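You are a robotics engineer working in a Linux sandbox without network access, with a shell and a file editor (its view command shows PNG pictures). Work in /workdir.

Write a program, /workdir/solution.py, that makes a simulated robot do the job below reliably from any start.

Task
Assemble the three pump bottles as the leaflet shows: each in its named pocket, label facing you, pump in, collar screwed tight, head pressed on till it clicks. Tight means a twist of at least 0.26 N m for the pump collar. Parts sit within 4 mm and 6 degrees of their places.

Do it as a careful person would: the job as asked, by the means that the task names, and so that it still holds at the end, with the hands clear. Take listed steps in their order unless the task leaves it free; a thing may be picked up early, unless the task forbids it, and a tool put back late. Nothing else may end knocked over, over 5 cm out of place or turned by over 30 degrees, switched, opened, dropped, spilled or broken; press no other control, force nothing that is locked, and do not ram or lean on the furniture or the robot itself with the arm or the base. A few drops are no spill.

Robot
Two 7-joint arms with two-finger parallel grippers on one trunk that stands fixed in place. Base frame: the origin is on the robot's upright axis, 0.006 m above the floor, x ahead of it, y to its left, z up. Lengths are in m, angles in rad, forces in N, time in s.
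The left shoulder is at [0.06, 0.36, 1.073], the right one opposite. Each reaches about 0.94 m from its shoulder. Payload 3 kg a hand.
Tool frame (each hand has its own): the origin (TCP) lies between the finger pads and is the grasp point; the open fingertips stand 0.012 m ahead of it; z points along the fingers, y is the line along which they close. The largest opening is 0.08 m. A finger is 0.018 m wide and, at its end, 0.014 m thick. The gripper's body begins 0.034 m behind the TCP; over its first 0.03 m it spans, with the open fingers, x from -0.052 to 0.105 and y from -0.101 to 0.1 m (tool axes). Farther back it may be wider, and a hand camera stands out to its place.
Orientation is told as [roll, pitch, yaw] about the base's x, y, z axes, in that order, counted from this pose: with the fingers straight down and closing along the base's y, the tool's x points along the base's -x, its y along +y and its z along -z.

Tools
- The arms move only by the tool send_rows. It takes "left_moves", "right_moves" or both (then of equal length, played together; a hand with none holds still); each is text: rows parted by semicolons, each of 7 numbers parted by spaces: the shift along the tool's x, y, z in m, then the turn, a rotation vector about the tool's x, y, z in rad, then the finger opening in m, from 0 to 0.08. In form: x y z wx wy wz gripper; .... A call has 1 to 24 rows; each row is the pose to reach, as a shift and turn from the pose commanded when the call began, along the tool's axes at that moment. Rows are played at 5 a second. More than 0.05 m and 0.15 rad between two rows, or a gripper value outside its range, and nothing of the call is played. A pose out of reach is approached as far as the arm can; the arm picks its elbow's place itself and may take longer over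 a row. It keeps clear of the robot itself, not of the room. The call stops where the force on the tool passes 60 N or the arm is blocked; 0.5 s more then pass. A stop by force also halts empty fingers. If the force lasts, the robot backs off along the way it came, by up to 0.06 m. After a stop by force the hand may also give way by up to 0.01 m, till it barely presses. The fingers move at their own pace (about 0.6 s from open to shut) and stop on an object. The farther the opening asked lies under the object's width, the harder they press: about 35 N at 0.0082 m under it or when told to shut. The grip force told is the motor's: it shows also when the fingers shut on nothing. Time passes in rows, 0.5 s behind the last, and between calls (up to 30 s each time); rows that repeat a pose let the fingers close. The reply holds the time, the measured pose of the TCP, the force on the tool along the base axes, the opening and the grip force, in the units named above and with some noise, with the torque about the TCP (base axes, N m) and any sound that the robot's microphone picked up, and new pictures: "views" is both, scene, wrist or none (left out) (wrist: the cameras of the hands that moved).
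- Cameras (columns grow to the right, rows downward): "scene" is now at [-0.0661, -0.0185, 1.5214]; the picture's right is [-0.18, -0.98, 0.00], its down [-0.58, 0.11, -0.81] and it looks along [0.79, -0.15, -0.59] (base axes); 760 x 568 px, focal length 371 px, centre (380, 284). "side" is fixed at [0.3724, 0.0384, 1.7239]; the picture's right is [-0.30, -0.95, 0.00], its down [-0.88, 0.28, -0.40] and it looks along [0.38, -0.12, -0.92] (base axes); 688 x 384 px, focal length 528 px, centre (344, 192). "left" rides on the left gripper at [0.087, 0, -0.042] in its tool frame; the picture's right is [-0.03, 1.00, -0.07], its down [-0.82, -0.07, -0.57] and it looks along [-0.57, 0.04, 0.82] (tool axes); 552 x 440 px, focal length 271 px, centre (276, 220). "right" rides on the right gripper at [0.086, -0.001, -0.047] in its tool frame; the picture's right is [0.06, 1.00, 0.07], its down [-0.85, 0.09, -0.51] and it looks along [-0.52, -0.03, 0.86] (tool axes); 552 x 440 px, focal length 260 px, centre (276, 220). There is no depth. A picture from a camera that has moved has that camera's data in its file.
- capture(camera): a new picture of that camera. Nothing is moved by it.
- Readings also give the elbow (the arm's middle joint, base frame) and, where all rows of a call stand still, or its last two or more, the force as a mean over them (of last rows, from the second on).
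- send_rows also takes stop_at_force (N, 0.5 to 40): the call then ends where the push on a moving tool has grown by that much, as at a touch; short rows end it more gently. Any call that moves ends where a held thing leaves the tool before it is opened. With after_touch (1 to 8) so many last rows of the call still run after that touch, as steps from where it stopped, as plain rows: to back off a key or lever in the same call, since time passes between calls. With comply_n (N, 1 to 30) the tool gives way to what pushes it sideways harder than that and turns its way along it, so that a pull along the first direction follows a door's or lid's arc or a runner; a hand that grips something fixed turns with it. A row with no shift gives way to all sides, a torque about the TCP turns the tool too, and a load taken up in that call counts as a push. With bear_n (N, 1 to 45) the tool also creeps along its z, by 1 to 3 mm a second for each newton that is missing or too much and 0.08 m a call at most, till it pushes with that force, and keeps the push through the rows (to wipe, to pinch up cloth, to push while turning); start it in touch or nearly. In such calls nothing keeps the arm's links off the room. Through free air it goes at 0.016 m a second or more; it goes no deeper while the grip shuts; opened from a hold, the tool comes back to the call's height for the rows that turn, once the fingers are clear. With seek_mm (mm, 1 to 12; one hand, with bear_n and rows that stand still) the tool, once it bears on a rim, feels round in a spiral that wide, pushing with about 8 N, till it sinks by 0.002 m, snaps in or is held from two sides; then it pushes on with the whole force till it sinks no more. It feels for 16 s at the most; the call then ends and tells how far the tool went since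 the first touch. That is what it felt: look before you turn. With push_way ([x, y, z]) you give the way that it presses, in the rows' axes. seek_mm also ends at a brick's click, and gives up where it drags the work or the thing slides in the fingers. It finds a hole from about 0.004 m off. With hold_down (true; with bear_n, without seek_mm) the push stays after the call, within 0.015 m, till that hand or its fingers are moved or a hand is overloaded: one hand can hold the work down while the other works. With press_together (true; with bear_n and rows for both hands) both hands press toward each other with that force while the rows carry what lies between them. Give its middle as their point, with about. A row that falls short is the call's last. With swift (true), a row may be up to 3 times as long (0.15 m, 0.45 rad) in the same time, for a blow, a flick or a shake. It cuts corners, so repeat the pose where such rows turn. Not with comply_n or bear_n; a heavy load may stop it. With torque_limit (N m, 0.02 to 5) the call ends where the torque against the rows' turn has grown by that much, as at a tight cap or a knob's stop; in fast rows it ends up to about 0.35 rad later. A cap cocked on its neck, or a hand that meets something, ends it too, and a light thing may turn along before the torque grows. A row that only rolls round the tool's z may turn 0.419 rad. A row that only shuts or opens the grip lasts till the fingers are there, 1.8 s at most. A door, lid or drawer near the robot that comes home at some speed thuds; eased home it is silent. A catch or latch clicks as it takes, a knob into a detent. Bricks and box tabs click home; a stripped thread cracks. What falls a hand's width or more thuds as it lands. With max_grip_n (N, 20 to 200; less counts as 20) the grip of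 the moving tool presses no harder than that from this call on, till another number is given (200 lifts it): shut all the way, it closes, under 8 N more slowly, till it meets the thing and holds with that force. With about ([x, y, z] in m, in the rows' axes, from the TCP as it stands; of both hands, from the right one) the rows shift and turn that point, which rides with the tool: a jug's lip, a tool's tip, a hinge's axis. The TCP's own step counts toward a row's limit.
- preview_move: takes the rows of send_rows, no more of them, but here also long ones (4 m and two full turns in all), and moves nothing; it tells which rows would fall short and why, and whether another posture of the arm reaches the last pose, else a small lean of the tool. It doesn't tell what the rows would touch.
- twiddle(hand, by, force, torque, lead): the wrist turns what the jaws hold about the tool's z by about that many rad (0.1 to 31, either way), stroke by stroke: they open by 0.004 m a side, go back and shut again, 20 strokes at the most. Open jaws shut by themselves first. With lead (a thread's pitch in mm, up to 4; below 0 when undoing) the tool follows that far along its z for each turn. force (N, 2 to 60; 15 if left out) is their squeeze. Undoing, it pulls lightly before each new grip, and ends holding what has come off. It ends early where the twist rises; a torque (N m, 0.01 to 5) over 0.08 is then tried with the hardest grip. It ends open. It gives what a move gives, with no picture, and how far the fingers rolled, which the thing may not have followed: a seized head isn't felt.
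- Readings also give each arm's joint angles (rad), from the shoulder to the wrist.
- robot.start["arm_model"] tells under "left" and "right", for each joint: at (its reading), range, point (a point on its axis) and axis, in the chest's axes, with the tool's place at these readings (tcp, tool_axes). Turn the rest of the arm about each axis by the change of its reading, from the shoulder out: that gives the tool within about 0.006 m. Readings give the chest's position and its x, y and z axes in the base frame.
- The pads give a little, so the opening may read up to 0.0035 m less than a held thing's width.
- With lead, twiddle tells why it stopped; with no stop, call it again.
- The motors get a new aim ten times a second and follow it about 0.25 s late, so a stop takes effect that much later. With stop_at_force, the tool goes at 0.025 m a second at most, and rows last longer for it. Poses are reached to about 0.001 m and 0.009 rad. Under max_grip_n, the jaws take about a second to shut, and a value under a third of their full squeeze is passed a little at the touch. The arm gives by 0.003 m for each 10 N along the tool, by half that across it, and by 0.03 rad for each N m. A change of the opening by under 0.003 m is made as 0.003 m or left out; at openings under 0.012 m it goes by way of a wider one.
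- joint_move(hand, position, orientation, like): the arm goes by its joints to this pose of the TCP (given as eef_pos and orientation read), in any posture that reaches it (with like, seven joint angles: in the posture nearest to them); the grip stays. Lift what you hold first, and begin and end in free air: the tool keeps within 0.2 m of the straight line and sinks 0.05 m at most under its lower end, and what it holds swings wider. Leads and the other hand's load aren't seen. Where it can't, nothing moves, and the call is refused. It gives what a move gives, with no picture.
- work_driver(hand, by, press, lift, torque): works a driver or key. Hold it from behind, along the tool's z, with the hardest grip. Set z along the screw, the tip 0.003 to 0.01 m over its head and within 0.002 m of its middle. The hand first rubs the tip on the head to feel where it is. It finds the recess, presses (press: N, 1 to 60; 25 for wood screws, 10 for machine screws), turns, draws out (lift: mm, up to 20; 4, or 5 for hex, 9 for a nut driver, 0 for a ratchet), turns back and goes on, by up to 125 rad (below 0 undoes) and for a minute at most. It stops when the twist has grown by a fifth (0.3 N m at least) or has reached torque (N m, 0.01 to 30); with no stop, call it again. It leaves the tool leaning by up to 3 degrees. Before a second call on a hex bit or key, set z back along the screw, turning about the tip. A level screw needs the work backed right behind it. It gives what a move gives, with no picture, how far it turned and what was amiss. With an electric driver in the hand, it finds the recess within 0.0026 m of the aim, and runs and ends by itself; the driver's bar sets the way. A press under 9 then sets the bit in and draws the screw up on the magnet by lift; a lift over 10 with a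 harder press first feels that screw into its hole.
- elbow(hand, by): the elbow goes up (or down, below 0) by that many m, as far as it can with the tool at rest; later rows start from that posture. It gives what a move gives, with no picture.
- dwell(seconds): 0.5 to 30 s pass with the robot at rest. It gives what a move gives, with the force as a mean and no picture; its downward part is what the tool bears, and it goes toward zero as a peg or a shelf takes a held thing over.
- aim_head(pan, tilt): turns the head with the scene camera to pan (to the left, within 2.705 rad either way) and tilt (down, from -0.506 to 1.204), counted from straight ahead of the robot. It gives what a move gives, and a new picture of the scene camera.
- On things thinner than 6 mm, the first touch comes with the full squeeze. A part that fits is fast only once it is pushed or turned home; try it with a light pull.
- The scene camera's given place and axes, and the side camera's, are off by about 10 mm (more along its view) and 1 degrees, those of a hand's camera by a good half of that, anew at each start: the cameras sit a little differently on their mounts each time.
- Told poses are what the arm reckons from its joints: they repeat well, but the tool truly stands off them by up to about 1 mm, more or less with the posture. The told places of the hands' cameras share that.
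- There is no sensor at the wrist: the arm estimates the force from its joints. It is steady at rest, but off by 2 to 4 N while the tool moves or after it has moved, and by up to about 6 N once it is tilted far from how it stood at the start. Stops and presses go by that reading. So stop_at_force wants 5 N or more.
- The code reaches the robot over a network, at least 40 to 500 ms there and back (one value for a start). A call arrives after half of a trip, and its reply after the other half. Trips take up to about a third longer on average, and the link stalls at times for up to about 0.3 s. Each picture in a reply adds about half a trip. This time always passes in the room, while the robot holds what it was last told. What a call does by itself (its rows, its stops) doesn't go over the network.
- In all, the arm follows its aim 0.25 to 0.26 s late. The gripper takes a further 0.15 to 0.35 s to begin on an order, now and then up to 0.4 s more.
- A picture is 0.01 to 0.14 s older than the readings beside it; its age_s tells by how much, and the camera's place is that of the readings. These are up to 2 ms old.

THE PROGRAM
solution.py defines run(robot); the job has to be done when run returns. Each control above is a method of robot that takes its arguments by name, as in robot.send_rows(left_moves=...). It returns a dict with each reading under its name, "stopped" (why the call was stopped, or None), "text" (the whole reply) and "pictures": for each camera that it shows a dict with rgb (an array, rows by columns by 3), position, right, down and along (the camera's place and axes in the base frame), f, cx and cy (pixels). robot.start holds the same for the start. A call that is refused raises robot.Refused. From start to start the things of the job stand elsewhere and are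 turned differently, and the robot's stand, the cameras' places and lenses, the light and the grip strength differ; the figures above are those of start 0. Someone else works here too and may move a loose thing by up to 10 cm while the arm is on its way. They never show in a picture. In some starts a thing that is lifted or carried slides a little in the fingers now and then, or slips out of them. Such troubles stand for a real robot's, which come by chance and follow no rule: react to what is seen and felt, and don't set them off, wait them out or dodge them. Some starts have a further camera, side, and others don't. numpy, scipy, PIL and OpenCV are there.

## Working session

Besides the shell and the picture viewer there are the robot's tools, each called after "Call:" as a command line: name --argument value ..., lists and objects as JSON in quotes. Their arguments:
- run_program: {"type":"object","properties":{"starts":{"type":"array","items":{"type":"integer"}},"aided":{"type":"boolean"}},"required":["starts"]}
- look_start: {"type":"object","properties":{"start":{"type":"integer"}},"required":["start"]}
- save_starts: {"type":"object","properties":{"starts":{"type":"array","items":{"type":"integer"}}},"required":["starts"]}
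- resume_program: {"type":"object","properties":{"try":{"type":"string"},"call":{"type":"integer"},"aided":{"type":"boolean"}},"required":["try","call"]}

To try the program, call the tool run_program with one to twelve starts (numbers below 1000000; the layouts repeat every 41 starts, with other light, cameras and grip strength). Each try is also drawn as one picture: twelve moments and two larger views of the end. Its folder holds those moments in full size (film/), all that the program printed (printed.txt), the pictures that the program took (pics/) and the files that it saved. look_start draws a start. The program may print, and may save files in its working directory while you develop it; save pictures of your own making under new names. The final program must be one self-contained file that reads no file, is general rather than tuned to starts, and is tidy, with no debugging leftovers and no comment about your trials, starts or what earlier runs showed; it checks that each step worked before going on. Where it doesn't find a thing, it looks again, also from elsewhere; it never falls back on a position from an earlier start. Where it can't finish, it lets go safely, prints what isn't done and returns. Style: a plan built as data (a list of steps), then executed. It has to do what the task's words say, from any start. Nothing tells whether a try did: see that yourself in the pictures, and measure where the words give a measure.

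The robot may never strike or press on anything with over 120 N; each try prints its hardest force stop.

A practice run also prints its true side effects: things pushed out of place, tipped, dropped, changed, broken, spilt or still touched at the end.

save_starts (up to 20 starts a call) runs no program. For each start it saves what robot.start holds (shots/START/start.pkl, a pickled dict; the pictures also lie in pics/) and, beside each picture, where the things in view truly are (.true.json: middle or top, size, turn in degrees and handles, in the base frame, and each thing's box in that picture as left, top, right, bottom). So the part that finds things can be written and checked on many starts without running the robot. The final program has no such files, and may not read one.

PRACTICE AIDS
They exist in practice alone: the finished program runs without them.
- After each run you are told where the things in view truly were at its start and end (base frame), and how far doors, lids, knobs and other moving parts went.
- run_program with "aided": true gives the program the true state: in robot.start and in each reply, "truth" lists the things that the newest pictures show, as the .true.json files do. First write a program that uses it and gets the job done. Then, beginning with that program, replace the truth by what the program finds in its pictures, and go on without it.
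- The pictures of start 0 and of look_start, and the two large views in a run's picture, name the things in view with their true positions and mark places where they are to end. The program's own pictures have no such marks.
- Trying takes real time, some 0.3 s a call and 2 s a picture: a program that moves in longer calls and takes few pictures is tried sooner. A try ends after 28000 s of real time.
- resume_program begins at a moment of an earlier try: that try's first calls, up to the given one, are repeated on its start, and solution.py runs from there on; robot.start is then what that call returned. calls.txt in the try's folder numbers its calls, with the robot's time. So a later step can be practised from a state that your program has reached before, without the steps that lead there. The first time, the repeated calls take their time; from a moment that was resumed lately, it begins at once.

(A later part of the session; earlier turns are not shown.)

```bash
cd /workdir && cat src/10_geometry.py src/15_shapes.py src/16_parts.py
```

```text
"""Assemble three pump bottles in a stone holder.

The holder is set down with its name plates toward the robot. Then, as on the leaflet, come the
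bottles, the pumps, the collars and the heads. Everything is found with the hand cameras, by
fitting the outlines of the parts to the pictures. Lengths are in m, angles in rad.
"""
import contextlib
import copy
import functools
import itertools
from dataclasses import dataclass, field, replace

import cv2
import numpy as np
from scipy import linalg, ndimage
from scipy.spatial.distance import cdist
from scipy.spatial.transform import Rotation


class Trouble(Exception):
    """A step did not work; it may be tried again."""


class OutOfReach(Trouble):
    """No hand can take a part from where it is."""


# ---------------------------------------------------------------- poses (4 x 4 matrices)

X, Y, Z = np.eye(3)
ALL_ROUND = np.arange(24) * np.pi / 12


def pose(at=(0, 0, 0), turn=(0, 0, 0)):
    """The pose with this origin and this rotation vector."""
    result = np.eye(4)
    result[:3, :3] = cv2.Rodrigues(np.asarray(turn, float))[0]
    result[:3, 3] = at
    return result


def upright(x, y, z, yaw=0.0):
    return pose((x, y, z), yaw * Z)


def shifted(frame, by):
    return pose(by) @ frame


def inverse(frame):
    return np.linalg.inv(frame)


def carry(frame, points):
    return np.asarray(points) @ frame[:3, :3].T + frame[:3, 3]


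def turn_of(frame):
    return Rotation.from_matrix(frame[:3, :3]).as_rotvec()


def yaw_of(frame):
    return np.arctan2(frame[1, 0] - frame[0, 1], frame[0, 0] + frame[1, 1])


def tilt_of(frame):
    return np.arccos(np.clip(frame[2, 2], -1, 1))


def apart(first, second):
    """Horizontal distance of two poses."""
    return np.hypot(*(first[:2, 3] - second[:2, 3]))


def wrap(angle, period=2 * np.pi):
    return (angle + period / 2) % period - period / 2


def norm(vectors):
    return np.linalg.norm(vectors, axis=-1)


def unit(vectors):
    return vectors / np.maximum(norm(vectors), 1e-9)[..., None]


def dot(first, second):
    return np.sum(first * second, axis=-1)


def level(angle):
    """Horizontal unit vectors."""
    return np.stack([np.cos(angle), np.sin(angle), np.zeros_like(angle)], axis=-1)


def angle_between(first, second):
    return np.arctan2(norm(np.cross(first, second)), dot(first, second))


def swing(start, end):
    """The shortest rotation vector from one direction to another."""
    return unit(np.cross(start, end)) * angle_between(start, end)


FINGERS_DOWN = pose(turn=np.pi * Y)


def tool_pose(at, yaw=0.0, lean=0.0):
    """Fingers down at a point; a positive lean lowers the camera's side of the hand."""
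    return pose(at, yaw * Z) @ pose(turn=-lean * Y) @ FINGERS_DOWN

# ---------------------------------------------------------------- shapes

PAINTS = ("plain", "black", "pale", "wood", "brass", "brown", "green", "blue")
EDGE = np.dtype([("point", float, 3), ("direction", float, 3), ("faces", float, (2, 3)), ("sharp", bool),
                 ("rounding", float), ("margin", float), ("paint", int), ("length", float)])


class Prism:
    """An upright convex prism: its planes and points along its edges. Without a paint, it isn't looked for."""

    def __init__(self, outline, low, high, paint, rounding=0.0, creases=True):
        foot, top = (np.column_stack([outline, np.full(len(outline), z)]) for z in (low, high))
        following = np.roll(np.arange(len(outline)), -1)
        sides = unit(np.cross(foot[following] - foot, Z))
        self.rounding = rounding
        self.normals = np.vstack([sides, Z, -Z])
        self.offsets = np.append(dot(sides, foot), [high, -low]) + rounding
        self.centre = (foot + top).mean(axis=0) / 2
        self.radius = norm(top - self.centre).max() + rounding

        spacing = np.clip(self.radius / 8, 0.003, 0.008)
        margin = np.clip(0.4 * np.min(dot(sides, foot - self.centre) + rounding), self.radius / 14, 0.009)
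        edges = []
        for this, then in enumerate(following):
            for start, end, face, sharp in ((foot[this], foot[then], -Z, creases),
                                            (top[this], top[then], Z, creases),
                                            (foot[then], top[then], sides[then], creases and len(outline) == 4)):
                count = int(norm(end - start) / spacing + 0.8)
                edges += [(start + (end - start) * (index + 0.5) / count, unit(end - start), (sides[this], face),
                           sharp, rounding, margin, PAINTS.index(paint) if paint else -1, norm(end - start) / count)
                          for index in range(count)]
        self.edges = np.array(edges, EDGE)

    def moved(self, frame):
        other, turn = copy.deepcopy(self), frame[:3, :3].T
        other.centre, other.normals = carry(frame, self.centre), self.normals @ turn
        other.offsets += other.normals @ frame[:3, 3]
        other.edges["point"] = carry(frame, self.edges["point"])
        for name in ("direction", "faces"):
            other.edges[name] = self.edges[name] @ turn
        return other

    def distance(self, points):
        return np.max(points @ self.normals.T - self.offsets, axis=-1)

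    def hides(self, eye, points):
        """Whether the lines from the eye to the points pass through the prism."""
        gap = self.normals @ eye - self.offsets + 0.0005 + 0.3 * self.rounding
        rate = (points - eye) @ self.normals.T + 1e-12
        cut = -gap / rate
        return np.max(np.where(rate < 0, cut, 0), axis=1) < np.min(np.where(rate > 0, cut, 1), axis=1, initial=1)


def box(length, width, low, high, paint="plain", x=0.0, y=0.0, rounding=0.0):
    corners = np.array([(-1, -1), (1, -1), (1, 1), (-1, 1)]) * (length / 2 - rounding, width / 2 - rounding)
    return Prism(corners + (x, y), low + rounding, high - rounding, paint, rounding, high > low and not rounding)


def rod(radius, low, high, paint="plain"):
    return Prism(1.005 * radius * level(ALL_ROUND)[:, :2], low, high, paint, creases=paint != "black")


class Shape:
    """Prisms that make up a body; it looks the same after a turn by period, and falls forward by tip."""

    def __init__(self, *prisms, period=2 * np.pi, tip=0.0):
        self.prisms, self.period, self.tip = prisms, period, tip
        edges = np.concatenate([prism.edges for prism in prisms])
        self.edges = edges[edges["paint"] >= 0]
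        points = edges["point"] + edges["rounding"][:, None] * edges["faces"].sum(axis=1)
        points = np.vstack([points + share * edges["length"][:, None] * edges["direction"]
                            for share in (-0.5, 0.5, -0.17, 0.17)])
        self.points = points[np.unique(np.round(points / 0.0025), axis=0, return_index=True)[1]]
        self.grain = max(np.percentile(self.edges["margin"], 60), 0.003)

    def yaws(self):
        """Turns close enough to each other for one of them to match any picture."""
        step = 2 * self.grain / norm(self.points[:, :2]).max()
        return np.linspace(0, self.period, int(self.period / min(step, 0.2)) + 1, endpoint=False)


@dataclass(eq=False)
class Thing:
    name: str
    shape: Shape
    pose: np.ndarray = field(default_factory=pose)
    scale: float = 1.0
    rests_on: object = None
    agreement: float = 0.0
    lost: bool = False
    blank_sides: object = 0.0
    failed_grips: tuple = ()

    @property
    def kind(self):
        return self.name.split()[-1]

    @property
    def at(self):
        return self.pose[:3, 3]

    @property
    def lying(self):
        return tilt_of(self.pose) > 0.7

    def to_base(self, points):
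        return carry(self.pose, self.scale * np.asarray(points))

    def to_own(self, points):
        return (points - self.at) @ self.pose[:3, :3] / self.scale

    def tipped(self, share=1.0):
        """The pose in which the thing rests over the origin when it has fallen forward, or a share of the way."""
        turn = share * self.shape.tip * X
        points = self.scale * carry(pose(turn=turn), self.shape.points)
        return pose(-np.append(points[:, :2].mean(axis=0), points[:, 2].min()), turn)

    def joined(self, others):
        """This thing and others as one body."""
        prisms = [prism.moved(pose(self.to_own(other.at), turn_of(inverse(self.pose) @ other.pose)))
                  for other in others for prism in other.shape.prisms]
        return replace(self, shape=Shape(*self.shape.prisms, *prisms)) if others else self

    def hides(self, eye, points):
        eye, points = self.to_own(eye), self.to_own(points)
        rays = unit(points - eye)
        hidden = np.zeros(len(points), bool)
        for prism in self.shape.prisms:
            toward = prism.centre - eye
            near = (rays @ toward) ** 2 > toward @ toward - prism.radius ** 2
            if near.any():
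                hidden[near] |= prism.hides(eye, points[near])
        return hidden

    def outline(self, eye):
        """The edges that face the eye, in the base frame; only those on the silhouette keep their paint."""
        edges = self.shape.edges
        rays = unit(self.to_own(eye) - edges["point"])
        facing = np.sum(dot(edges["faces"], rays[:, None]) > 0, axis=1)
        across = np.cross(edges["direction"], rays)
        shown = ((facing == 1) | ((facing == 2) & edges["sharp"])) & (norm(across) > 0.15)
        edges, across = edges[shown], unit(across[shown])
        outward = np.sign(dot(across, edges["faces"].sum(axis=1)))[:, None]
        edges["point"] = self.to_base(edges["point"] + edges["rounding"][:, None] * outward * across)
        edges["direction"] = outward * edges["direction"] @ self.pose[:3, :3].T
        edges["paint"] *= facing[shown] == 1
        return edges[~self.hides(eye, edges["point"])]

# ---------------------------------------------------------------- the kit and the hand
# Nominal sizes; the kit's true scale is measured. A part's front is its -y.

POCKET_PITCH, POCKET_FLOOR, HOLDER_TOP = 0.084, 0.010, 0.036
BOTTLE_TOP, STEM_TOP, PUMP_GRIP, TUBE_LENGTH = 0.116, 0.036, 0.0175, 0.108
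TRAY_FLOOR, RACK_LINE, RACK_TOP = 0.005, 0.065, 0.120
COLLAR_WIDTH, COLLAR_LOOSE, COLLAR_TIGHT, THREAD_PITCH = 0.036, 0.0054, 0.0123, 0.0033
HEAD_WIDTH, HEAD_GRIP, HEAD_TOP, HEAD_DEPTH = 0.025, 0.019, 0.022, 0.0093
FINGERTIP = 0.012
COLOURS = ("brown", "green", "blue")
ROW, SIDES = (-1, 0, 1), (-1, 1)

HOLDER = Shape(box(0.2596, 0.0916, 0.0007, HOLDER_TOP, "pale"),
               *(box(0.0533, 0.0533, HOLDER_TOP, HOLDER_TOP, "black", x=place * POCKET_PITCH) for place in ROW),
               period=np.pi)
BOTTLES = {colour: Shape(box(0.052, 0.052, 0, 0.1, colour, rounding=0.006), rod(0.0137, 0.1, 0.1155),
                         rod(0.0091, BOTTLE_TOP, BOTTLE_TOP, "black"), period=np.pi / 2, tip=np.pi / 2)
           for colour in COLOURS}
PUMP = Shape(rod(0.0024, -TUBE_LENGTH, -0.04), rod(0.0075, -0.032, 0), rod(0.0134, 0, 0.002, "pale"),
             rod(0.0066, 0.002, 0.0188, "black"), rod(0.0054, 0.018, 0.027, "black"),
             rod(0.0034, 0.026, 0.0352, "black"), period=0)
COLLAR = Shape(rod(0.018, 0, 0.017, "brass"), rod(0.0071, 0.017, 0.017, "black"), period=0)
HEAD = Shape(rod(0.009, 0.0005, 0.012, "black"), rod(0.0125, 0.012, 0.02, "black"),
             rod(0.0105, 0.02, HEAD_TOP, "black"), box(0.008, 0.03, 0.0145, 0.0214, "black", y=-0.023, rounding=0.0015),
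             tip=0.46)
PUMP_TRAY = Shape(box(0.27, 0.23, 0.0135, 0.0135, "wood"), box(0.22, 0.04, 0.114, RACK_TOP, "wood", y=RACK_LINE),
                  *(box(0.008, 0.04, TRAY_FLOOR, 0.114, x=side * 0.106, y=RACK_LINE) for side in SIDES),
                  *(box(0.005, 0.23, 0, 0.016, None, x=side * 0.1325) for side in SIDES),
                  *(box(0.27, 0.005, 0, 0.016, None, y=side * 0.1125) for side in SIDES))

HAND_BODY = (box(0.044, 0.208, -0.100, -0.034), box(0.064, 0.07, -0.105, -0.06),
             box(0.032, 0.034, -0.080, -0.043, x=-0.036), box(0.04, 0.028, -0.085, -0.046, x=0.1),
             box(0.07, 0.028, -0.095, -0.070, x=0.055), box(0.06, 0.18, -0.135, -0.100),
             *(Prism(radius * level(np.arange(8) * np.pi / 4)[:, :2], low, high, "plain")
               for radius, low, high in ((0.048, -0.18, -0.105), (0.06, -0.27, -0.18))))
HAND_CORNERS = np.array([(x, side * y, z) for side in SIDES for x, y, z in (
    (0.009, 0.03, 0.012), (-0.009, 0.03, 0.012), (0.022, 0.104, -0.034), (-0.022, 0.104, -0.034),
    (0.12, 0.014, -0.046), (-0.052, 0.017, -0.043), (0.055, 0.04, -0.27), (-0.055, 0.04, -0.27))])


@functools.lru_cache(maxsize=None)
def fingers_at(opening):
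    return [box(width, thickness, low, high, y=side * (opening + thickness) / 2) for side in SIDES
            for width, thickness, low, high in ((0.018, 0.015, -0.008, 0.012), (0.021, 0.027, -0.034, -0.008))]
```

```bash
cd /workdir && cat src/20_arm.py src/30_vision.py
```

```text
# ---------------------------------------------------------------- one arm

WIDE_OPEN = 0.08
ROWS_PER_CALL, ROWS_TO_NOTICE_SLIP = 24, 4
STILL = (np.zeros(3), np.zeros(3))


class Arm:
    """Moves one hand to poses in the base frame and knows what it can reach."""

    def __init__(self, robot, side):
        self.robot, self.side, self.reply = robot, side, robot.start
        self.sign = 1 if side == "left" else -1
        self.home, self.gate = (tool_pose((ahead, 0.42 * self.sign, 1.1)) for ahead in (0.42, 0.56))
        self.opening = min(self.width, WIDE_OPEN)
        self.aim = self.pose
        self.held = self.held_pose = self.transfer = None

        model = robot.start["arm_model"][side]
        joints, tcp = np.array(model["point"]), np.array(model["tcp"])
        tool_z = np.array(model["tool_axes"])[2]
        self.shoulder = joints[0] + robot.start["chest position"]
        self.upper_arm = norm(joints[3] - joints[0])
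        self.forearm = norm(joints[5] - joints[3])
        self.hand_length = (tcp - joints[5]) @ tool_z
        self.wrist_offset = norm(np.cross(tcp - joints[5], tool_z))
        self.roll_middle = self.sign * np.mean(model["range"][6])
        self.roll_span = np.ptp(model["range"][6]) / 2

        self.told_mount = inverse(self.pose) @ camera_pose(robot.start["pictures"][side])
        self.mount_error = np.zeros(6)
        self.balance = None

    def reading(self, name):
        return np.array(self.reply[f"{self.side}_{name}"], float)

    @property
    def pose(self):
        turn = Rotation.from_euler("xyz", self.reading("orientation")).as_rotvec()
        return pose(self.reading("eef_pos"), turn) @ FINGERS_DOWN

    @property
    def width(self):
        return float(self.reading("width"))

    @property
    def twist(self):
        """The torque against a clockwise turn about the upright."""
        return self.reading("moment")[2]

    @property
    def mount(self):
        """The camera's pose in the tool frame."""
        return self.told_mount @ pose(self.mount_error[:3], self.mount_error[3:])

    def strain(self, poses):
        """How near tool poses are to the arm's limits, elbow up: 0 is easy, over 1 impossible."""
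        tool_x, tool_y, tool_z, tcp = (poses[..., :3, column] for column in range(4))
        neck = tcp - self.hand_length * tool_z
        toward = self.shoulder - neck
        wrist = neck + self.wrist_offset * unit(toward - dot(toward, tool_z)[..., None] * tool_z)
        span = norm(wrist - self.shoulder)
        along = unit(wrist - self.shoulder)
        ahead = (span ** 2 + self.upper_arm ** 2 - self.forearm ** 2) / (2 * span)
        rise = np.sqrt(np.maximum(self.upper_arm ** 2 - ahead ** 2, 0))
        elbow = self.shoulder + ahead[..., None] * along + rise[..., None] * unit(Z - along[..., 2:] * along)
        roll = np.arctan2(dot(elbow - neck, tool_y), dot(elbow - neck, tool_x))
        forearm = neck - elbow
        strains = [1 - (self.upper_arm + self.forearm - 0.004 - span) / 0.035,
                   1 - (span - 0.27) / 0.05,
                   1 - (self.roll_span - 0.25 - abs(wrap(roll - self.roll_middle))) / 0.6,
                   1 - (angle_between(forearm, tool_z) - 0.3) / 0.3,
                   1 - (2.0 - angle_between(np.cross(forearm, tool_z), np.cross(Z, forearm))) / 0.4,
                   1 - (1.3 - angle_between(tool_z, -Z)) / 0.4]
        return np.maximum(np.max(strains, axis=0), 0)

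    def attitude(self, frame):
        """Split a tool pose into its tilt and its yaw, the yaw unwound into the wrist's range."""
        tilt = swing(-Z, frame[:3, 2])
        yaw = yaw_of(pose(turn=-tilt) @ frame @ inverse(FINGERS_DOWN))
        middle = self.easy_yaw(frame[:3, 3])
        return tilt, middle + wrap(yaw - middle)

    def easy_yaw(self, at):
        """The yaw that leaves the wrist in the middle of its range."""
        return self.bearing(at) + self.roll_middle

    def bearing(self, at):
        return np.arctan2(at[1] - self.shoulder[1], at[0] - self.shoulder[0])

    def line(self, start, goal, step=0.04, turn=0.14):
        """Poses along a straight line, turning the way that the wrist allows."""
        (tilt0, yaw0), (tilt1, yaw1) = self.attitude(start), self.attitude(goal)
        shift = goal[:3, 3] - start[:3, 3]
        angle = np.hypot(abs(yaw1 - yaw0) + norm(np.cross(tilt0, tilt1)) / 2, norm(tilt1 - tilt0))
        count = max(1, int(np.ceil(max(norm(shift) / step, angle / turn))))
        return [pose(start[:3, 3] + part * shift, tilt0 + part * (tilt1 - tilt0))
                @ tool_pose((0, 0, 0), yaw0 + part * (yaw1 - yaw0))
                for part in np.arange(1, count + 1) / count]

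    def lines(self, corners, step=0.04, turn=0.14):
        """Poses along straight lines, with a short rest at each corner."""
        return [each for start, goal in zip(corners, corners[1:])
                for each in (*self.line(start, goal, step, turn), goal)][:-1]

    def send(self, rows, **options):
        """Play rows of (shift, turn) in the tool's axes; returns why they stopped, or None."""
        text = "; ".join(" ".join(f"{value:.5f}" for value in (*shift, *turn, self.opening))
                         for shift, turn in rows)
        try:
            self.reply = self.robot.send_rows(**{f"{self.side}_moves": text}, **options)
        except self.robot.Refused as refusal:
            raise Trouble(f"a move was refused ({refusal})") from refusal
        path = np.array([self.aim @ pose(*row) for row in (STILL, *rows)])
        self.follow_aim(pose(*rows[-1]), not self.reply["stopped"] and "bear_n" not in options)
        if self.held is not None:
            held = self.held
            held.pose = self.pose @ self.held_pose
            if self.width < 0.002 or self.reading("finger_force") < 3:
                reached = norm(path[:, :3, 3] - self.pose[:3, 3]).argmin()
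                held.pose = path[max(reached - ROWS_TO_NOTICE_SLIP, 0)] @ self.held_pose
                self.held, held.lost = None, True
                raise Trouble(f"the {held.name} slipped out of the fingers")
        return self.reply["stopped"]

    def follow_aim(self, played, as_asked):
        """Keep an estimate of the commanded pose, from which the next rows count."""
        error = inverse(self.pose) @ self.aim @ played
        trust = 0.6 * (as_asked and self.is_at(self.aim @ played))
        self.aim = self.pose @ pose(trust * ramp(norm(played[:3, 3]), 0.3, 0) * error[:3, 3], trust * turn_of(error))

    def play(self, poses, **options):
        while poses:
            back = inverse(self.aim)
            rows = [((back @ each)[:3, 3], turn_of(back @ each)) for each in poses[:ROWS_PER_CALL]]
            rows = rows[:1] + list(itertools.takewhile(lambda row: norm(row[1]) < 2.9, rows[1:]))
            poses = poses[len(rows):]
            stopped = self.send(rows, **options)
            if stopped:
                return stopped
        return None

    def is_at(self, goal, within=0.008):
        error = inverse(goal) @ self.pose
        return norm(error[:3, 3]) < within and norm(turn_of(error)) < 10 * within

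    def move(self, *goals, step=0.04):
        """Go through free air by straight lines."""
        stopped = self.play(self.lines((self.pose, *goals), step))
        if stopped or not self.is_at(goals[-1]):
            raise Trouble(f"the {self.side} hand did not get to its place ({stopped or 'it fell short'})")

    def settle(self, goal):
        """Go to a pose nearby and take out what is left of the error."""
        for within in (0.0006, 0.0008, 0.001):
            if not self.is_at(goal, within):
                self.move(goal, step=0.01)

    def feel(self, goal, force=8, step=0.005):
        """Go toward a pose till the hand touches something; tells whether it did.

        The force estimate jumps as the arm sets off, so a light touch right at the start is tried again.
        """
        start = self.pose
        stopped = self.play(self.line(start, goal, step), stop_at_force=force)
        if stopped and force < 10 and self.is_at(start, 0.001):
            stopped = self.play(self.line(start, goal, step), stop_at_force=force)
        return bool(stopped)

    def reach(self, goal, name):
        """Bring the open fingers around a thing, by touch."""
        if all(self.feel(goal) and not self.is_at(goal, 0.002) for _ in range(2)):
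            raise Trouble(f"the fingers met something on their way to the {name}")

    def seek(self):
        """Bear down lightly and feel round for a hole."""
        self.send([STILL] * 4, bear_n=6, seek_mm=4, push_way=[float(value) for value in -self.pose[2, :3]])

    def shove(self, step):
        """Press down hard, slanting against the arm's outward give; tells whether a click was heard."""
        here = self.pose
        self.feel(shifted(here, -0.047 * (Z + 0.1 * level(self.bearing(here[:3, 3])))), 40, step)
        return "snap" in str(self.reply.get("heard"))

    def roll_to(self, goal):
        """Turn the empty hand briskly about its own axis, and go on to a pose close by."""
        angle = self.attitude(self.aim)[1] - self.attitude(goal)[1]
        turns = np.linspace(0, angle, int(abs(angle) / 0.4) + 2)[1:]
        if self.play([self.aim @ pose(turn=turn * Z) for turn in turns] + [goal]) or not self.is_at(goal):
            raise Trouble(f"the {self.side} hand cannot turn back")

    def grip(self, width, name):
        self.opening = 0.0
        self.send([STILL])
        if not -0.006 < self.width - width < 0.003:
            raise Trouble(f"the fingers did not close on the {name}")

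    def release(self):
        self.held, self.opening = None, min(self.width + 0.026, WIDE_OPEN)
        self.send([STILL])

    def fold(self):
        """Go home from the gate by the joints, so that the elbow does not swing out to the side."""
        in_one_plane = self.reading("joint angles") * (0, 1, 0, 1, 0, 1, 0)
        try:
            self.reply = self.robot.joint_move(hand=self.side, position=self.home[:3, 3].tolist(),
                                               orientation=[0.0, 0.0, 0.0], like=in_one_plane.tolist())
        except self.robot.Refused:
            self.move(self.home, step=0.01)
        self.aim = self.pose

    def keep_elbow_up(self):
        sag = self.shoulder[2] + 0.08 - self.reading("elbow")[2]
        if sag > 0 and self.strain(self.pose) < 0.2:
            self.reply = self.robot.elbow(hand=self.side, by=float(sag + 0.1))

    def picture(self):
        return View(self, self.robot.capture(camera=self.side)["pictures"][self.side])


def camera_pose(picture):
    axes = np.stack([picture["right"], picture["down"], picture["along"]], axis=1)
    return pose(picture["position"], Rotation.from_matrix(axes).as_rotvec())

# ---------------------------------------------------------------- pictures

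TABLE_GREEN = np.float32([108, 126, 100])


def ramp(values, none, full):
    return np.clip((values - none) / (full - none), 0, 1)


def tints(colours):
    """How much redder and how much bluer than green the colours are, and how light."""
    red, green, blue = np.moveaxis(np.log((np.maximum(colours, 0) + 8) / 108), -1, 0)
    return red - green, blue - green, np.maximum(np.maximum(red, green), blue)


def paints_of(colours):
    """How much the colours look like each of the paints; a difference of 1 is a clear one."""
    red, blue, light = tints(colours)
    lit, brown = ramp(light, -1.0, -0.25), ramp(red + 0.25 * blue, 0.25, 0.5)
    likeness = {"plain": 0 * lit, "black": -light / 0.7, "brown": brown,
                "pale": lit * ramp(red, -0.15, -0.03) * ramp(np.hypot(red, blue), 0.55, 0.25),
                "wood": lit * ramp(red, 0.0, 0.12) * ramp(red - blue, 0.25, 0.5),
                "brass": (1 - brown) * ramp(red, -0.15, 0.0) * ramp(blue, -0.35, -1.0),
                "green": ramp(red, -0.2, -0.42) * ramp(blue, 0.0, -0.15),
                "blue": ramp(red, 0.05, -0.2) * ramp(blue, 0.0, 0.3)}
    return np.stack([likeness[paint] for paint in PAINTS], axis=-1)


def table_colour(image):
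    """The colour of the table, which is the greenest large thing in an overview."""
    red, _, light = tints(image)
    lit = light > np.percentile(light, 30)
    return np.median(image[lit & (red < np.percentile(red[lit], 20))], axis=0)


def edge_directions(image):
    """At each pixel, the direction across the edge as a doubled angle; its length tells how clear it is."""
    across, down = (cv2.Sobel(np.sqrt(image + 10), -1, *order) for order in ((1, 0), (0, 1)))
    cosine, sine, energy = (cv2.GaussianBlur(product.sum(axis=2), (0, 0), 0.8)
                            for product in (across ** 2 - down ** 2, 2 * across * down, across ** 2 + down ** 2))
    return (cosine + 1j * sine) / (energy + np.percentile(energy, 40) + 1e-3)


class View:
    """A picture of a hand camera, and where it was taken."""

    def __init__(self, arm, picture):
        self.arm = arm
        self.tool = camera_pose(picture) @ inverse(arm.told_mount)
        self.focal, self.middle = picture["f"], np.array([picture["cx"], picture["cy"]]) - 0.5
        self.image = cv2.GaussianBlur(np.float32(picture["rgb"]), (0, 0), 0.7)
        if arm.balance is None:
            arm.balance = TABLE_GREEN / table_colour(self.image)
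        self.image *= arm.balance
        self.clear = np.pad(np.ones(self.image.shape[:2], np.uint8)[3:-3, 3:-3], 3)
        for prism in fingers_at(round(arm.width, 3)):
            pixels = self.project(carry(self.tool, prism.centre + 1.12 * (prism.edges["point"] - prism.centre)))
            cv2.fillConvexPoly(self.clear, cv2.convexHull(np.int32(pixels)), 0)
        self.paints = np.where(self.clear[..., None], paints_of(self.image), np.nan).astype(np.float32)
        self.directions = edge_directions(self.image)

    @property
    def camera(self):
        return self.tool @ self.arm.mount

    @property
    def eye(self):
        return self.camera[:3, 3]

    def project(self, points):
        local = carry(inverse(self.camera), points)
        return self.focal * local[..., :2] / np.maximum(local[..., 2:], 1e-3) + self.middle

    def cells(self, pixels):
        """Row and column of pixels; those outside the picture fall on its masked border."""
        return tuple(np.clip(pixels[..., 1 - axis] + 0.5, 0, size - 1).astype(int)
                     for axis, size in enumerate(self.clear.shape))

    def colours(self, points):
        return self.image[self.cells(self.project(points))]

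    def sees(self, points, things):
        seen, eye = self.clear[self.cells(self.project(points))] > 0, self.eye
        for thing in things:
            if seen.any():
                seen[seen] = ~thing.hides(eye, points[seen])
        return seen

    def edges(self, thing, things):
        """The part of a thing's outline that is in view."""
        edges = thing.outline(self.eye)
        return edges[self.sees(edges["point"], [other for other in things if other.name != thing.name])]

    def across(self, points, directions):
        """Pixels of points on edges, and the picture's directions across the edges."""
        pixels = self.project(points)
        return pixels, unit(self.project(points + 1e-4 * directions) - pixels)[..., ::-1] * (1, -1)

    def nearest_steps(self, pixels, normals, spread):
        """How far along each normal the likeliest step of colour lies, and how clear it is."""
        offsets = np.arange(-np.ceil(2.5 * spread) - 1.5, np.ceil(2.5 * spread) + 1.6, 0.5)
        profiles = cv2.remap(self.image, np.float32(pixels[:, None] + offsets[:, None] * normals[:, None]), None,
                             cv2.INTER_CUBIC, borderMode=cv2.BORDER_REPLICATE)
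        slopes = norm(profiles[:, 2:] - profiles[:, :-2]) / np.sqrt(4 * profiles.mean(axis=(1, 2)) + 40)[:, None]
        before, peak, after = slopes[:, :-2], slopes[:, 1:-1], slopes[:, 2:]
        places = offsets[2:-2] + 0.25 * (after - before) / np.maximum(2 * peak - before - after, 1e-6)
        merit = np.where((peak >= before) & (peak > after), peak * np.exp(-0.5 * (offsets[2:-2] / spread) ** 2), 0)
        best = np.arange(len(pixels)), merit.argmax(axis=1)
        return np.where(merit[best] > 0, places[best], 0), merit[best] ** 2 / (merit[best] ** 2 + 1)

    def contrasts(self, edges, shifts=np.zeros(3), narrow=1.0):
        """For shifted edges, how much more of their paint lies just inside them than just outside."""
        outward = narrow * edges["margin"][:, None] * unit(np.cross(edges["direction"], self.eye - edges["point"]))
        inner, outer = (self.paints[(*self.cells(self.project(edges["point"] + side * outward + shifts[..., None, :])),
                                     edges["paint"])] for side in SIDES)
        return np.clip(np.nan_to_num(inner - outer), -1, 1)


def fit(moving, views, things, slack, shared=(0, 0), mounts=(0, 0), spreads=(4, 3, 2, 1.5, 1, 1), guides=None):
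    """Move things till their outlines lie on the pictures' edges, or on those of their guides.

    The columns of slack are the shifts and turns by which each may be off; shared tells the same for
    their common height and scale, and mounts for the cameras' shift and turn on the hands.
    """
    arms = list(dict.fromkeys(view.arm for view in views))
    slacks = linalg.block_diag(*shared, *[slack] * len(moving), *np.tile(np.repeat(mounts, 3), len(arms)))
    gone = np.linalg.pinv(slacks) @ np.concatenate([np.zeros(2 + 6 * len(moving)), *(arm.mount_error for arm in arms)])
    outlines, first_cameras = {}, {view: view.camera for view in views}
    for count, spread in enumerate(spreads):
        matrix, pull = np.eye(len(slacks)), -gone
        for thing, view in guides or itertools.product(moving, views):
            if count % 3 == 0:
                edges = view.edges(thing, things)
                outlines[thing, view] = thing.to_own(edges["point"]), edges["direction"]
            own_points, directions = outlines[thing, view]
            if len(own_points) < 6:
                continue
            points, camera = thing.to_base(own_points), view.camera
            pixels, normals = view.across(points, directions)
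            if guides:
                aims = carry(camera @ inverse(first_cameras[view]), guides[thing, view].to_base(own_points))
                misses, weights = dot(view.project(aims) - pixels, normals), 1
            else:
                misses, weights = view.nearest_steps(pixels, normals, spread)
            local, levers = carry(inverse(camera), points), points - thing.at
            seen_rate = np.column_stack([view.focal * normals, dot(view.middle - pixels, normals)]) / local[:, 2:]
            rate = seen_rate @ camera[:3, :3].T
            first, mount = 2 + 6 * moving.index(thing), 2 + 6 * (len(moving) + arms.index(view.arm))
            columns = np.r_[0:2, first:first + 6, mount:mount + 6]
            rates = np.column_stack([rate[:, 2], dot(rate, levers), rate, np.cross(levers, rate),
                                     -seen_rate, -np.cross(local, seen_rate)]) @ slacks[np.ix_(columns, columns)]
            weights = weights / (0.25 * spread ** 2 + misses ** 2)
            matrix[np.ix_(columns, columns)] += (rates.T * weights) @ rates
            pull[columns] += (rates.T * weights) @ misses
        step = np.linalg.solve(matrix, pull)
        gone, change = gone + step, slacks @ step
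        twists = change[2:].reshape(-1, 6)
        for thing, twist in zip(moving, twists):
            thing.pose = pose(thing.at + twist[:3] + change[0] * Z, twist[3:]) @ shifted(thing.pose, -thing.at)
            thing.scale *= 1 + change[1]
        for arm, twist in zip(arms, twists[len(moving):]):
            arm.mount_error = arm.mount_error + twist


def agreement(thing, views, things, by_paint=0.25):
    """How well the pictures show a thing at its pose, from 0 to 1, by its edges and by its paints."""
    matches, contrasts = [], []
    for view in views:
        edges = view.edges(thing, things)
        pixels, normals = view.across(edges["point"], edges["direction"])
        matches.extend((view.directions[view.cells(pixels)] * (normals @ (1, -1j)) ** 2).real)
        contrasts.extend(view.contrasts(edges[edges["paint"] > 0], narrow=0.6))
    match, contrast = (max(sum(values), 0) / (len(values) + 5) for values in (matches, contrasts))
    return match ** (1 - by_paint) * contrast ** by_paint


def fitted(thing, frame, views, things, slack):
    """The sighting of a thing that begins with a guess at its pose."""
    seen = replace(thing, pose=frame)
    fit([seen], views, things, slack, spreads=(6, 5, 4, 3, 3, 2, 1.5, 1, 1))
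    seen.agreement = agreement(seen, views, things)
    return seen


def best_first(sightings):
    return sorted(sightings, key=lambda seen: -seen.agreement)


def search(thing, views, things, stances, reach, slack, tries=3):
    """Sightings of a thing within a horizontal reach of some poses, the best first."""
    count = int(np.ceil(reach / thing.shape.grain))
    steps = thing.shape.grain * np.arange(-count, count + 1)
    shifts = steps[:, None, None] * X + steps[:, None] * Y
    strips = np.array_split(np.arange(len(steps)), int(np.ceil(reach / 0.08)))
    scores = np.zeros((len(stances), len(steps), len(steps)))
    for (index, stance), view, rows, columns in itertools.product(enumerate(stances), views, strips, strips):
        tile = np.ix_(rows, columns)
        middle = shifts[tile].mean(axis=(0, 1))
        edges = replace(thing, pose=shifted(stance, middle)).outline(view.eye)
        edges = edges[edges["paint"] > 0]
        edges = edges[np.linspace(0, len(edges) - 1, 40).astype(int)]
        scores[index][tile] += view.contrasts(edges, shifts[tile] - middle).mean(axis=-1)
    best = scores.max(axis=0)
    peaks = np.argwhere((best == ndimage.maximum_filter(best, 5)) & (best > 0.25 * best.max()))
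    sightings = []
    for peak in sorted(peaks, key=lambda peak: -best[tuple(peak)])[:tries]:
        around = norm(shifts - shifts[tuple(peak)]) < 2 * thing.shape.grain
        nearby = scores[:, around]
        guesses = [shifted(stances[index], shifts[around][nearby[index].argmax()])
                   for index in np.argsort(-nearby.max(axis=1))[:6]]
        sightings.append(best_first(fitted(thing, guess, views, things, slack) for guess in guesses)[0])
    return best_first(sightings)
```

```bash
cd /workdir && cat src/40_bench.py
```

```text
# ---------------------------------------------------------------- what is known of the table

SEEN, CLEARLY_SEEN = 0.42, 0.65
STANDING = np.diag((0.02, 0.02, 0, 0, 0, 0.3))
LYING = np.diag((0.02, 0.02, 0.005, 0.2, 0.2, 0.3))
FLOATING = np.diag((0.03, 0.03, 0.02, 0, 0, 0.3))
ON_AXIS = np.diag((0.0001, 0.0001, 0.01, 0, 0, 0.1))
COCKED = np.diag((0.0005, 0.0005, 0.001, 0.1, 0.1, 0.1))
HELD_FIRM = np.diag((0, 0.0005, 0.003, 0, 0, 0))
HELD_PUSHED = np.diag((0.003, 0.0005, 0.003, 0, 0, 0))
HELD_TURNED = np.diag((0.0002, 0.0005, 0.003, 0.01, 0.1, 0.1))
MOUNT_SLACK = (0.005, 0.007)
CELL = 0.005
GROUND = np.stack(np.meshgrid(np.arange(0.4, 1.1, CELL), np.arange(-0.6, 0.8, CELL), 0, indexing="ij"), -1)[:, :, 0]


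def ground_cells(points):
    cells = np.round((points[..., :2] - GROUND[0, 0, :2]) / CELL).astype(int)
    return tuple(np.clip(cells[..., axis], 0, GROUND.shape[axis] - 1) for axis in range(2))


def front_grid(xs, zs, depth):
    """Points on a thing's front, in its own frame, row by row."""
    return np.array([[(x, -depth, z) for x in xs] for z in zs])


class Bench:
    """Where the things are, and where there is room."""

    def __init__(self):
        self.things, self.table, self.scale = [], 0.0, 1.0
        self.holder = self.tray = None
        self.order = COLOURS
        self.room = np.zeros(GROUND.shape[:2])
        self.backdrop = self.bottle_spots = np.zeros((0, 3))

    def named(self, name):
        return next(thing for thing in self.things if thing.name == name)

    def load(self, thing):
        """Everything that rests on a thing."""
        direct = [other for other in self.things if other.rests_on is thing]
        return direct + [more for other in direct for more in self.load(other)]

    def move(self, thing, to):
        change = to @ inverse(thing.pose)
        for each in (thing, *self.load(thing)):
            each.pose = change @ each.pose

    def pocket(self, place):
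        """A bottle's pose in the holder's frame."""
        return pose(self.scale * (place * POCKET_PITCH * X + POCKET_FLOOR * Z))

    def add(self, names, shape, views, at, reach, rests_on=None):
        """Find so many standing things of a shape around a point."""
        sample = Thing(names[0], shape, scale=self.scale, rests_on=rests_on)
        stances = [upright(*at, yaw) for yaw in shape.yaws()]
        sightings, found = search(sample, views, self.things, stances, reach, FLOATING, tries=3 * len(names) + 1), []
        for seen in sorted(sightings, key=lambda seen: -agreement(seen, views, self.things, by_paint=0.6)):
            if seen.agreement > 0.7 * SEEN and all(apart(seen.pose, other.pose) > 0.02 for other in found):
                found.append(seen)
        if len(found) < len(names):
            raise Trouble(f"the {names[len(found)]} is not to be seen")
        found = [replace(seen, name=name, pose=upright(*seen.at[:2], at[2], yaw_of(seen.pose)))
                 for seen, name in zip(found, names)]
        self.things += found
        return found

    def find_holder(self, views):
        stances = [upright(0.77, 0.1, height, yaw) for height in (0.70, 0.74, 0.78) for yaw in HOLDER.yaws()]
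        sightings = [seen for view in views[1:-1]
                     for seen in search(Thing("holder", HOLDER), [view], [], stances, 0.24, FLOATING, tries=2)]
        self.holder = max(sightings, key=lambda seen: seen.agreement, default=None)
        if self.holder is None or self.holder.agreement < SEEN:
            raise Trouble("the holder is not to be seen")
        self.things = [self.holder]
        self.calibrate(views, 0.06)

    def find_parts(self, left_views, right_views):
        (x, y, _), floor = self.holder.at, self.table + TRAY_FLOOR * self.scale
        for colour in COLOURS:
            self.add([f"{colour} bottle"], BOTTLES[colour], left_views, (x - 0.05, y + 0.3, floor), 0.3)
        ordinals = ("first", "second", "third")
        pumps = self.add([f"{which} pump" for which in ordinals], PUMP, right_views,
                         (x, y - 0.3, self.table + RACK_TOP * self.scale), 0.24)
        right, middle, left = sorted((pump.at for pump in pumps), key=lambda at: at[1])
        if norm(left + right - 2 * middle) > 0.02:
            raise Trouble("the pumps are not to be seen in their rack")
        rack = upright(*middle[:2], self.table, np.arctan2(*(right - left)[1::-1]))
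        self.tray = Thing("pump tray", PUMP_TRAY, rack @ pose(-RACK_LINE * self.scale * Y), self.scale)
        self.things.append(self.tray)
        for pump in pumps:
            pump.rests_on = self.tray
        for name, shape in (("collar", COLLAR), ("head", HEAD)):
            self.add([f"{which} {name}" for which in ordinals], shape, right_views,
                     self.tray.to_base((0, -0.03, TRAY_FLOOR)), 0.14, self.tray)

    def calibrate(self, views, reach):
        """Fit the things, their scale, the table's height and the cameras' mounts to all views at once."""
        guides = {}
        for thing, view in itertools.product(self.things, views):
            if thing is not self.tray and len(view.edges(thing, self.things)) > 0.6 * len(thing.outline(view.eye)):
                for seen in search(thing, [view], self.things, [thing.pose], reach, FLOATING, tries=2)[:1]:
                    if seen.agreement > SEEN:
                        guides[thing, view] = seen
        if len({view for _, view in guides}) < len(views) / 2:
            raise Trouble("the pictures do not agree")
        fit(self.things, views, self.things, STANDING, (0.05, 0.1), MOUNT_SLACK, (30, 20, 10, 6, 4, 3), guides)
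        fit(self.things, views, self.things, STANDING, (0.01, 0.02), MOUNT_SLACK)
        self.table, self.scale = self.holder.at[2], self.holder.scale

    def set_height(self, table, views):
        """Take the table's height from a touch, and fit the cameras' mounts to that."""
        for share in (0.5, 1):
            rise = share * (table - self.table)
            self.table += rise
            for thing in self.things:
                thing.pose = shifted(thing.pose, rise * Z)
            fit(self.things, views, self.things, STANDING, (0, 0.02), MOUNT_SLACK)
        self.scale = self.holder.scale

    def map_table(self, views):
        """Note how much bare table there is around each spot, and what stands behind the work."""
        points = (GROUND + self.table * Z).reshape(-1, 3)
        looks, green, wood = np.zeros((3, len(points)))
        table_red, table_blue, _ = tints(TABLE_GREEN)
        for view in views:
            seen, colours = view.sees(points, self.things), view.colours(points)
            red, blue, _ = tints(colours)
            looks += seen
            green += seen & (abs(red - table_red + 0.02) < 0.09) & (abs(blue - table_blue + 0.03) < 0.15)
            wood += seen & (red - blue > 0.3) & (red > 0.05)
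        under = [(abs(thing.to_own(points)[:, :2]) < thing.shape.points[:, :2].max(axis=0) + rim).all(axis=1)
                 for thing, rim in ((self.holder, 0.008), (self.tray, 0.004), (self.holder, 0.05))]
        bare = (green > 0.45 * looks) | under[0] | (under[2] & (looks == 0))
        bare = ndimage.median_filter(bare.reshape(self.room.shape), 5)
        self.room = CELL * ndimage.distance_transform_edt(np.pad(bare & ~under[1].reshape(bare.shape), 1))[1:-1, 1:-1]
        low = bare | ((green + wood > 0.4 * looks) | under[1]).reshape(bare.shape)
        behind = ndimage.binary_opening(~low & (GROUND[..., 0] > self.holder.at[0]), iterations=5)
        behind = np.logical_or.accumulate(ndimage.binary_propagation(behind & (GROUND[..., 0] > 1.0), mask=behind))
        face = GROUND[behind & ~ndimage.binary_erosion(behind, border_value=1)][::2]
        self.backdrop = np.vstack([face + (self.table + height) * Z for height in np.arange(0.03, 0.28, 0.03)])

    def face_tints(self, thing, turn, grid, views):
        """For each view that shows a side of a thing: how squarely it does, and the tints on a grid there."""
        side = replace(thing, pose=thing.pose @ pose(turn=turn * Z))
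        points = side.to_base(grid)
        for view in views:
            facing = unit(points.mean(axis=(0, 1)) - view.eye) @ side.pose[:3, 1]
            if facing > 0.25 and view.sees(points.reshape(-1, 3), self.things).all():
                yield facing, np.array(tints(view.colours(points)))

    def read_label(self, bottle, views):
        """Evidence for the label on each of a bottle's sides: above 0 it is there, at 0 the side is unseen."""
        grid = front_grid(np.linspace(-0.015, 0.015, 7), (0.030, 0.041, 0.083, 0.093), 0.026)
        evidence = np.zeros(4)
        for side in range(4):
            for facing, (_, _, light) in self.face_tints(bottle, side * np.pi / 2, grid, views):
                lighter = min(np.median(light[1] - light[0]), np.median(light[2] - light[3]))
                evidence[side] += facing * np.clip(lighter / 0.08 - 1, -1, 2)
        return evidence

    def read_plates(self, views):
        """Evidence for the name plates on the holder's front and back, with the order of their colours."""
        grid = front_grid(POCKET_PITCH * (np.arange(36) / 12 - 1.5 + 1 / 24), (0.015, 0.024, 0.031), 0.046)
        hues = {"brown": (0.8, -0.3), "green": (-0.8, -0.5), "blue": (-0.4, 0.9)}
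        orders = list(itertools.permutations(COLOURS))
        evidence = np.zeros((2, len(orders)))
        for side in range(2):
            for facing, tint in self.face_tints(self.holder, side * np.pi, grid, views):
                plates = np.median((tint[:2, :2].mean(axis=1) - tint[:2, 2]).reshape(2, 3, 12)[..., 2:-2], axis=-1).T
                match = np.array([np.sum((plates - plates.mean(axis=0)) * [hues[colour] for colour in order])
                                  for order in orders])
                evidence[side] += facing * np.maximum(match / 0.1 - 1, -1)
        return evidence.max(axis=1), orders[evidence.max(axis=0).argmax()]

    def spot(self, thing, views, reach=0.012, stances=None, least=SEEN):
        """Look for a thing, with what rests on it, around where it is believed to be; tells whether it is there."""
        load = self.load(thing)
        for bottle in (other for other in load if other.rests_on is self.holder):
            self.move(bottle, thing.pose @ self.pocket(round(thing.to_own(bottle.at)[0] / POCKET_PITCH)))
        others = [other for other in self.things if other is not thing and other not in load and not other.lost]
        rivals = [other for other in others if other.kind == thing.kind]
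        slack = STANDING * (1, 1, 1, 1, 1, thing.shape.period > 0 and thing.rests_on is not self.holder)
        whole, pivot = thing.joined(load), pose(views[0].tool[:3, 3] if load and views else thing.at)
        if stances:
            sightings = [seen for poses in stances for seen in search(
                whole, views, others, poses, reach, LYING if tilt_of(poses[0]) else slack, tries=6)]
        else:
            sightings = search(whole, views, others, [thing.pose], reach, slack, tries=1) + [
                fitted(whole, pivot @ pose(turn=turn * Z) @ inverse(pivot) @ thing.pose, views, others, slack)
                for turn in ((0, 0.05, -0.05, -0.12, -0.2) if slack[5, 5] else (0,))]
        for seen in best_first(sightings):
            thing.agreement = seen.agreement
            if seen.agreement < least:
                break
            if all(apart(seen.pose, rival.pose) > 0.019 * self.scale for rival in rivals):
                turn = 0 if seen.lying else yaw_of(inverse(thing.pose) @ seen.pose)
                self.move(thing, seen.pose @ pose(turn=(wrap(turn, whole.shape.period or 1e-6) - turn) * Z))
                thing.lost = False
                return True
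        return False

    def spot_anywhere(self, thing, views, middle, reach):
        """Look for a thing that stands, on the table or on a tray, or else has fallen over, there or on the holder."""
        standing = [[middle @ upright(0, 0, floor * self.scale, yaw)
                     for floor in (0, TRAY_FLOOR) for yaw in thing.joined(self.load(thing)).shape.yaws()]]
        fallen = [[middle @ upright(0, 0, floor, yaw) @ thing.tipped(share) for yaw in np.arange(0, 2 * np.pi, 0.18)]
                  for floor, share in ((0.003, 1), (HOLDER_TOP, 1), (0.003, 0.75)) if thing.shape.tip]
        return (self.spot(thing, views, reach, standing, CLEARLY_SEEN if fallen else SEEN)
                or bool(fallen) and self.spot(thing, views, reach, standing + fallen))

    def refresh_tray(self, view):
        """Take the places of the rack and of the parts near the hand anew from a close picture."""
        things = [thing for thing in self.load(self.tray) if apart(thing.pose, view.tool) < 0.1]
        rack = self.tray.to_base([(x, RACK_LINE - 0.021, RACK_TOP + 0.001) for x in np.linspace(-0.1, 0.1, 9)])
        for thing in things + [self.tray] * bool(view.sees(rack, self.things).mean() > 0.4):
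            seen = fitted(thing, thing.pose, [view], self.things, STANDING)
            if seen.agreement > 0.6:
                thing.pose = seen.pose

    def spot_on_axis(self, part, frame, views):
        """The best sighting of a part at a pose or a little above it; a head may also be turned or cocked."""
        slack = ON_AXIS * (1, 1, 1, 1, 1, part.shape.period > 0)
        turns = (0, 0.2, -0.2, 0.4, -0.4, 0.6, -0.6) if part.shape is HEAD else (0,)
        sightings = [fitted(part, frame @ upright(0, 0, rise, turn), views, self.things, slack)
                     for rise in (-0.003, 0, 0.003, 0.006, 0.009) for turn in turns]
        if part.shape is HEAD and best_first(sightings)[0].agreement < SEEN:
            sightings += [fitted(part, frame @ pose(0.007 * Z, 0.25 * level(way)), views, self.things, COCKED)
                          for way in ALL_ROUND[::4]]
        return best_first(sightings)[0]

    def spot_in_hand(self, arm, view):
        """See whether the held part has slid between the fingers, or has turned."""
        part, tool = arm.held, arm.pose
        axes = linalg.block_diag(np.column_stack([tool[:3, :2], Z]), tool[:3, :3])
        axes[:3] += np.cross(axes[3:].T, part.at - tool[:3, 3]).T
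        axes[:, 5] *= part.shape.period > 0
        slid = [shifted(part.pose, -drop * Z) for drop in (0, 0.003, 0.006, 0.009)]
        pushed = [shifted(guess, 0.004 * side * tool[:3, 0]) for guess in slid[:3] for side in SIDES]
        turns = [angle * axis for angle in (0.12, -0.12, 0.26, -0.26) for axis in (Y, Z)[:1 + (part.shape.period > 0)]]
        turned = [tool @ pose(turn=turn) @ inverse(tool) @ guess for guess in slid[::2] for turn in turns]
        cases = ((slid, HELD_FIRM, 0), (pushed, HELD_PUSHED, 0.07), (turned, HELD_TURNED, 0.12))
        doubts = {fitted(part, guess, [view], self.things, axes @ slack): doubt
                  for guesses, slack, doubt in cases for guess in guesses}
        seen = max(doubts, key=lambda seen: seen.agreement - doubts[seen])
        part.agreement = seen.agreement
        if seen.agreement > SEEN:
            part.pose, arm.held_pose = seen.pose, inverse(tool) @ seen.pose

    def free_radius(self, spots, part):
        """For each spot, the horizontal distance to the nearest foot of anything but this part."""
        points = np.vstack([thing.to_base(thing.shape.points) for thing in self.things if thing is not part])
        return norm((spots[:, None] - points[points[:, 2] < self.table + 0.04])[..., :2]).min(axis=1)

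    def within_span(self, tool):
        """Whether a hand stays over the span of the work, beside which a wall may stand."""
        return all((side * carry(tool, HAND_CORNERS)[:, 1]).max()
                   < max(0.57, *(side * thing.at[1] + 0.14 for thing in self.things)) for side in SIDES)

    def clearance_of(self, arm, poses):
        held = arm.held and replace(arm.held, pose=arm.held_pose)
        return self.clearance(poses, max(arm.opening, arm.width), (arm.held,), held).min()

    def clearance(self, poses, opening, ignored=(), held=None):
        """For each tool pose, the least distance of the hand and of what it holds from everything else."""
        points = np.vstack([self.backdrop] + [thing.to_base(thing.shape.points)
                                              for thing in self.things if thing not in ignored])
        bodies = [(pose(), 1.0, (*HAND_BODY, *fingers_at(round(opening, 3))))]
        if held is not None:
            bodies.append((held.pose, held.scale, held.shape.prisms))
        poses = np.asarray(poses)
        points = points[cdist(poses[:, :3, 3], points).min(axis=0) < 0.29]
        lowest = (poses[:, 2, :3] @ HAND_CORNERS.T).min(axis=1) + poses[:, 2, 3]
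        gaps = np.minimum(0.05, 0.008 + lowest - self.table - TRAY_FLOOR)
        for offset, scale, prisms in bodies:
            centres = scale * np.array([prism.centre for prism in prisms])
            radii = scale * np.array([prism.radius for prism in prisms])
            for index, frame in enumerate(poses @ offset):
                for prism, close in zip(prisms, cdist(carry(frame, centres), points) < radii[:, None] + 0.025):
                    if close.any():
                        own = (points[close] - frame[:3, 3]) @ frame[:3, :3] / scale
                        gaps[index] = min(gaps[index], scale * prism.distance(own).min())
        return gaps
```

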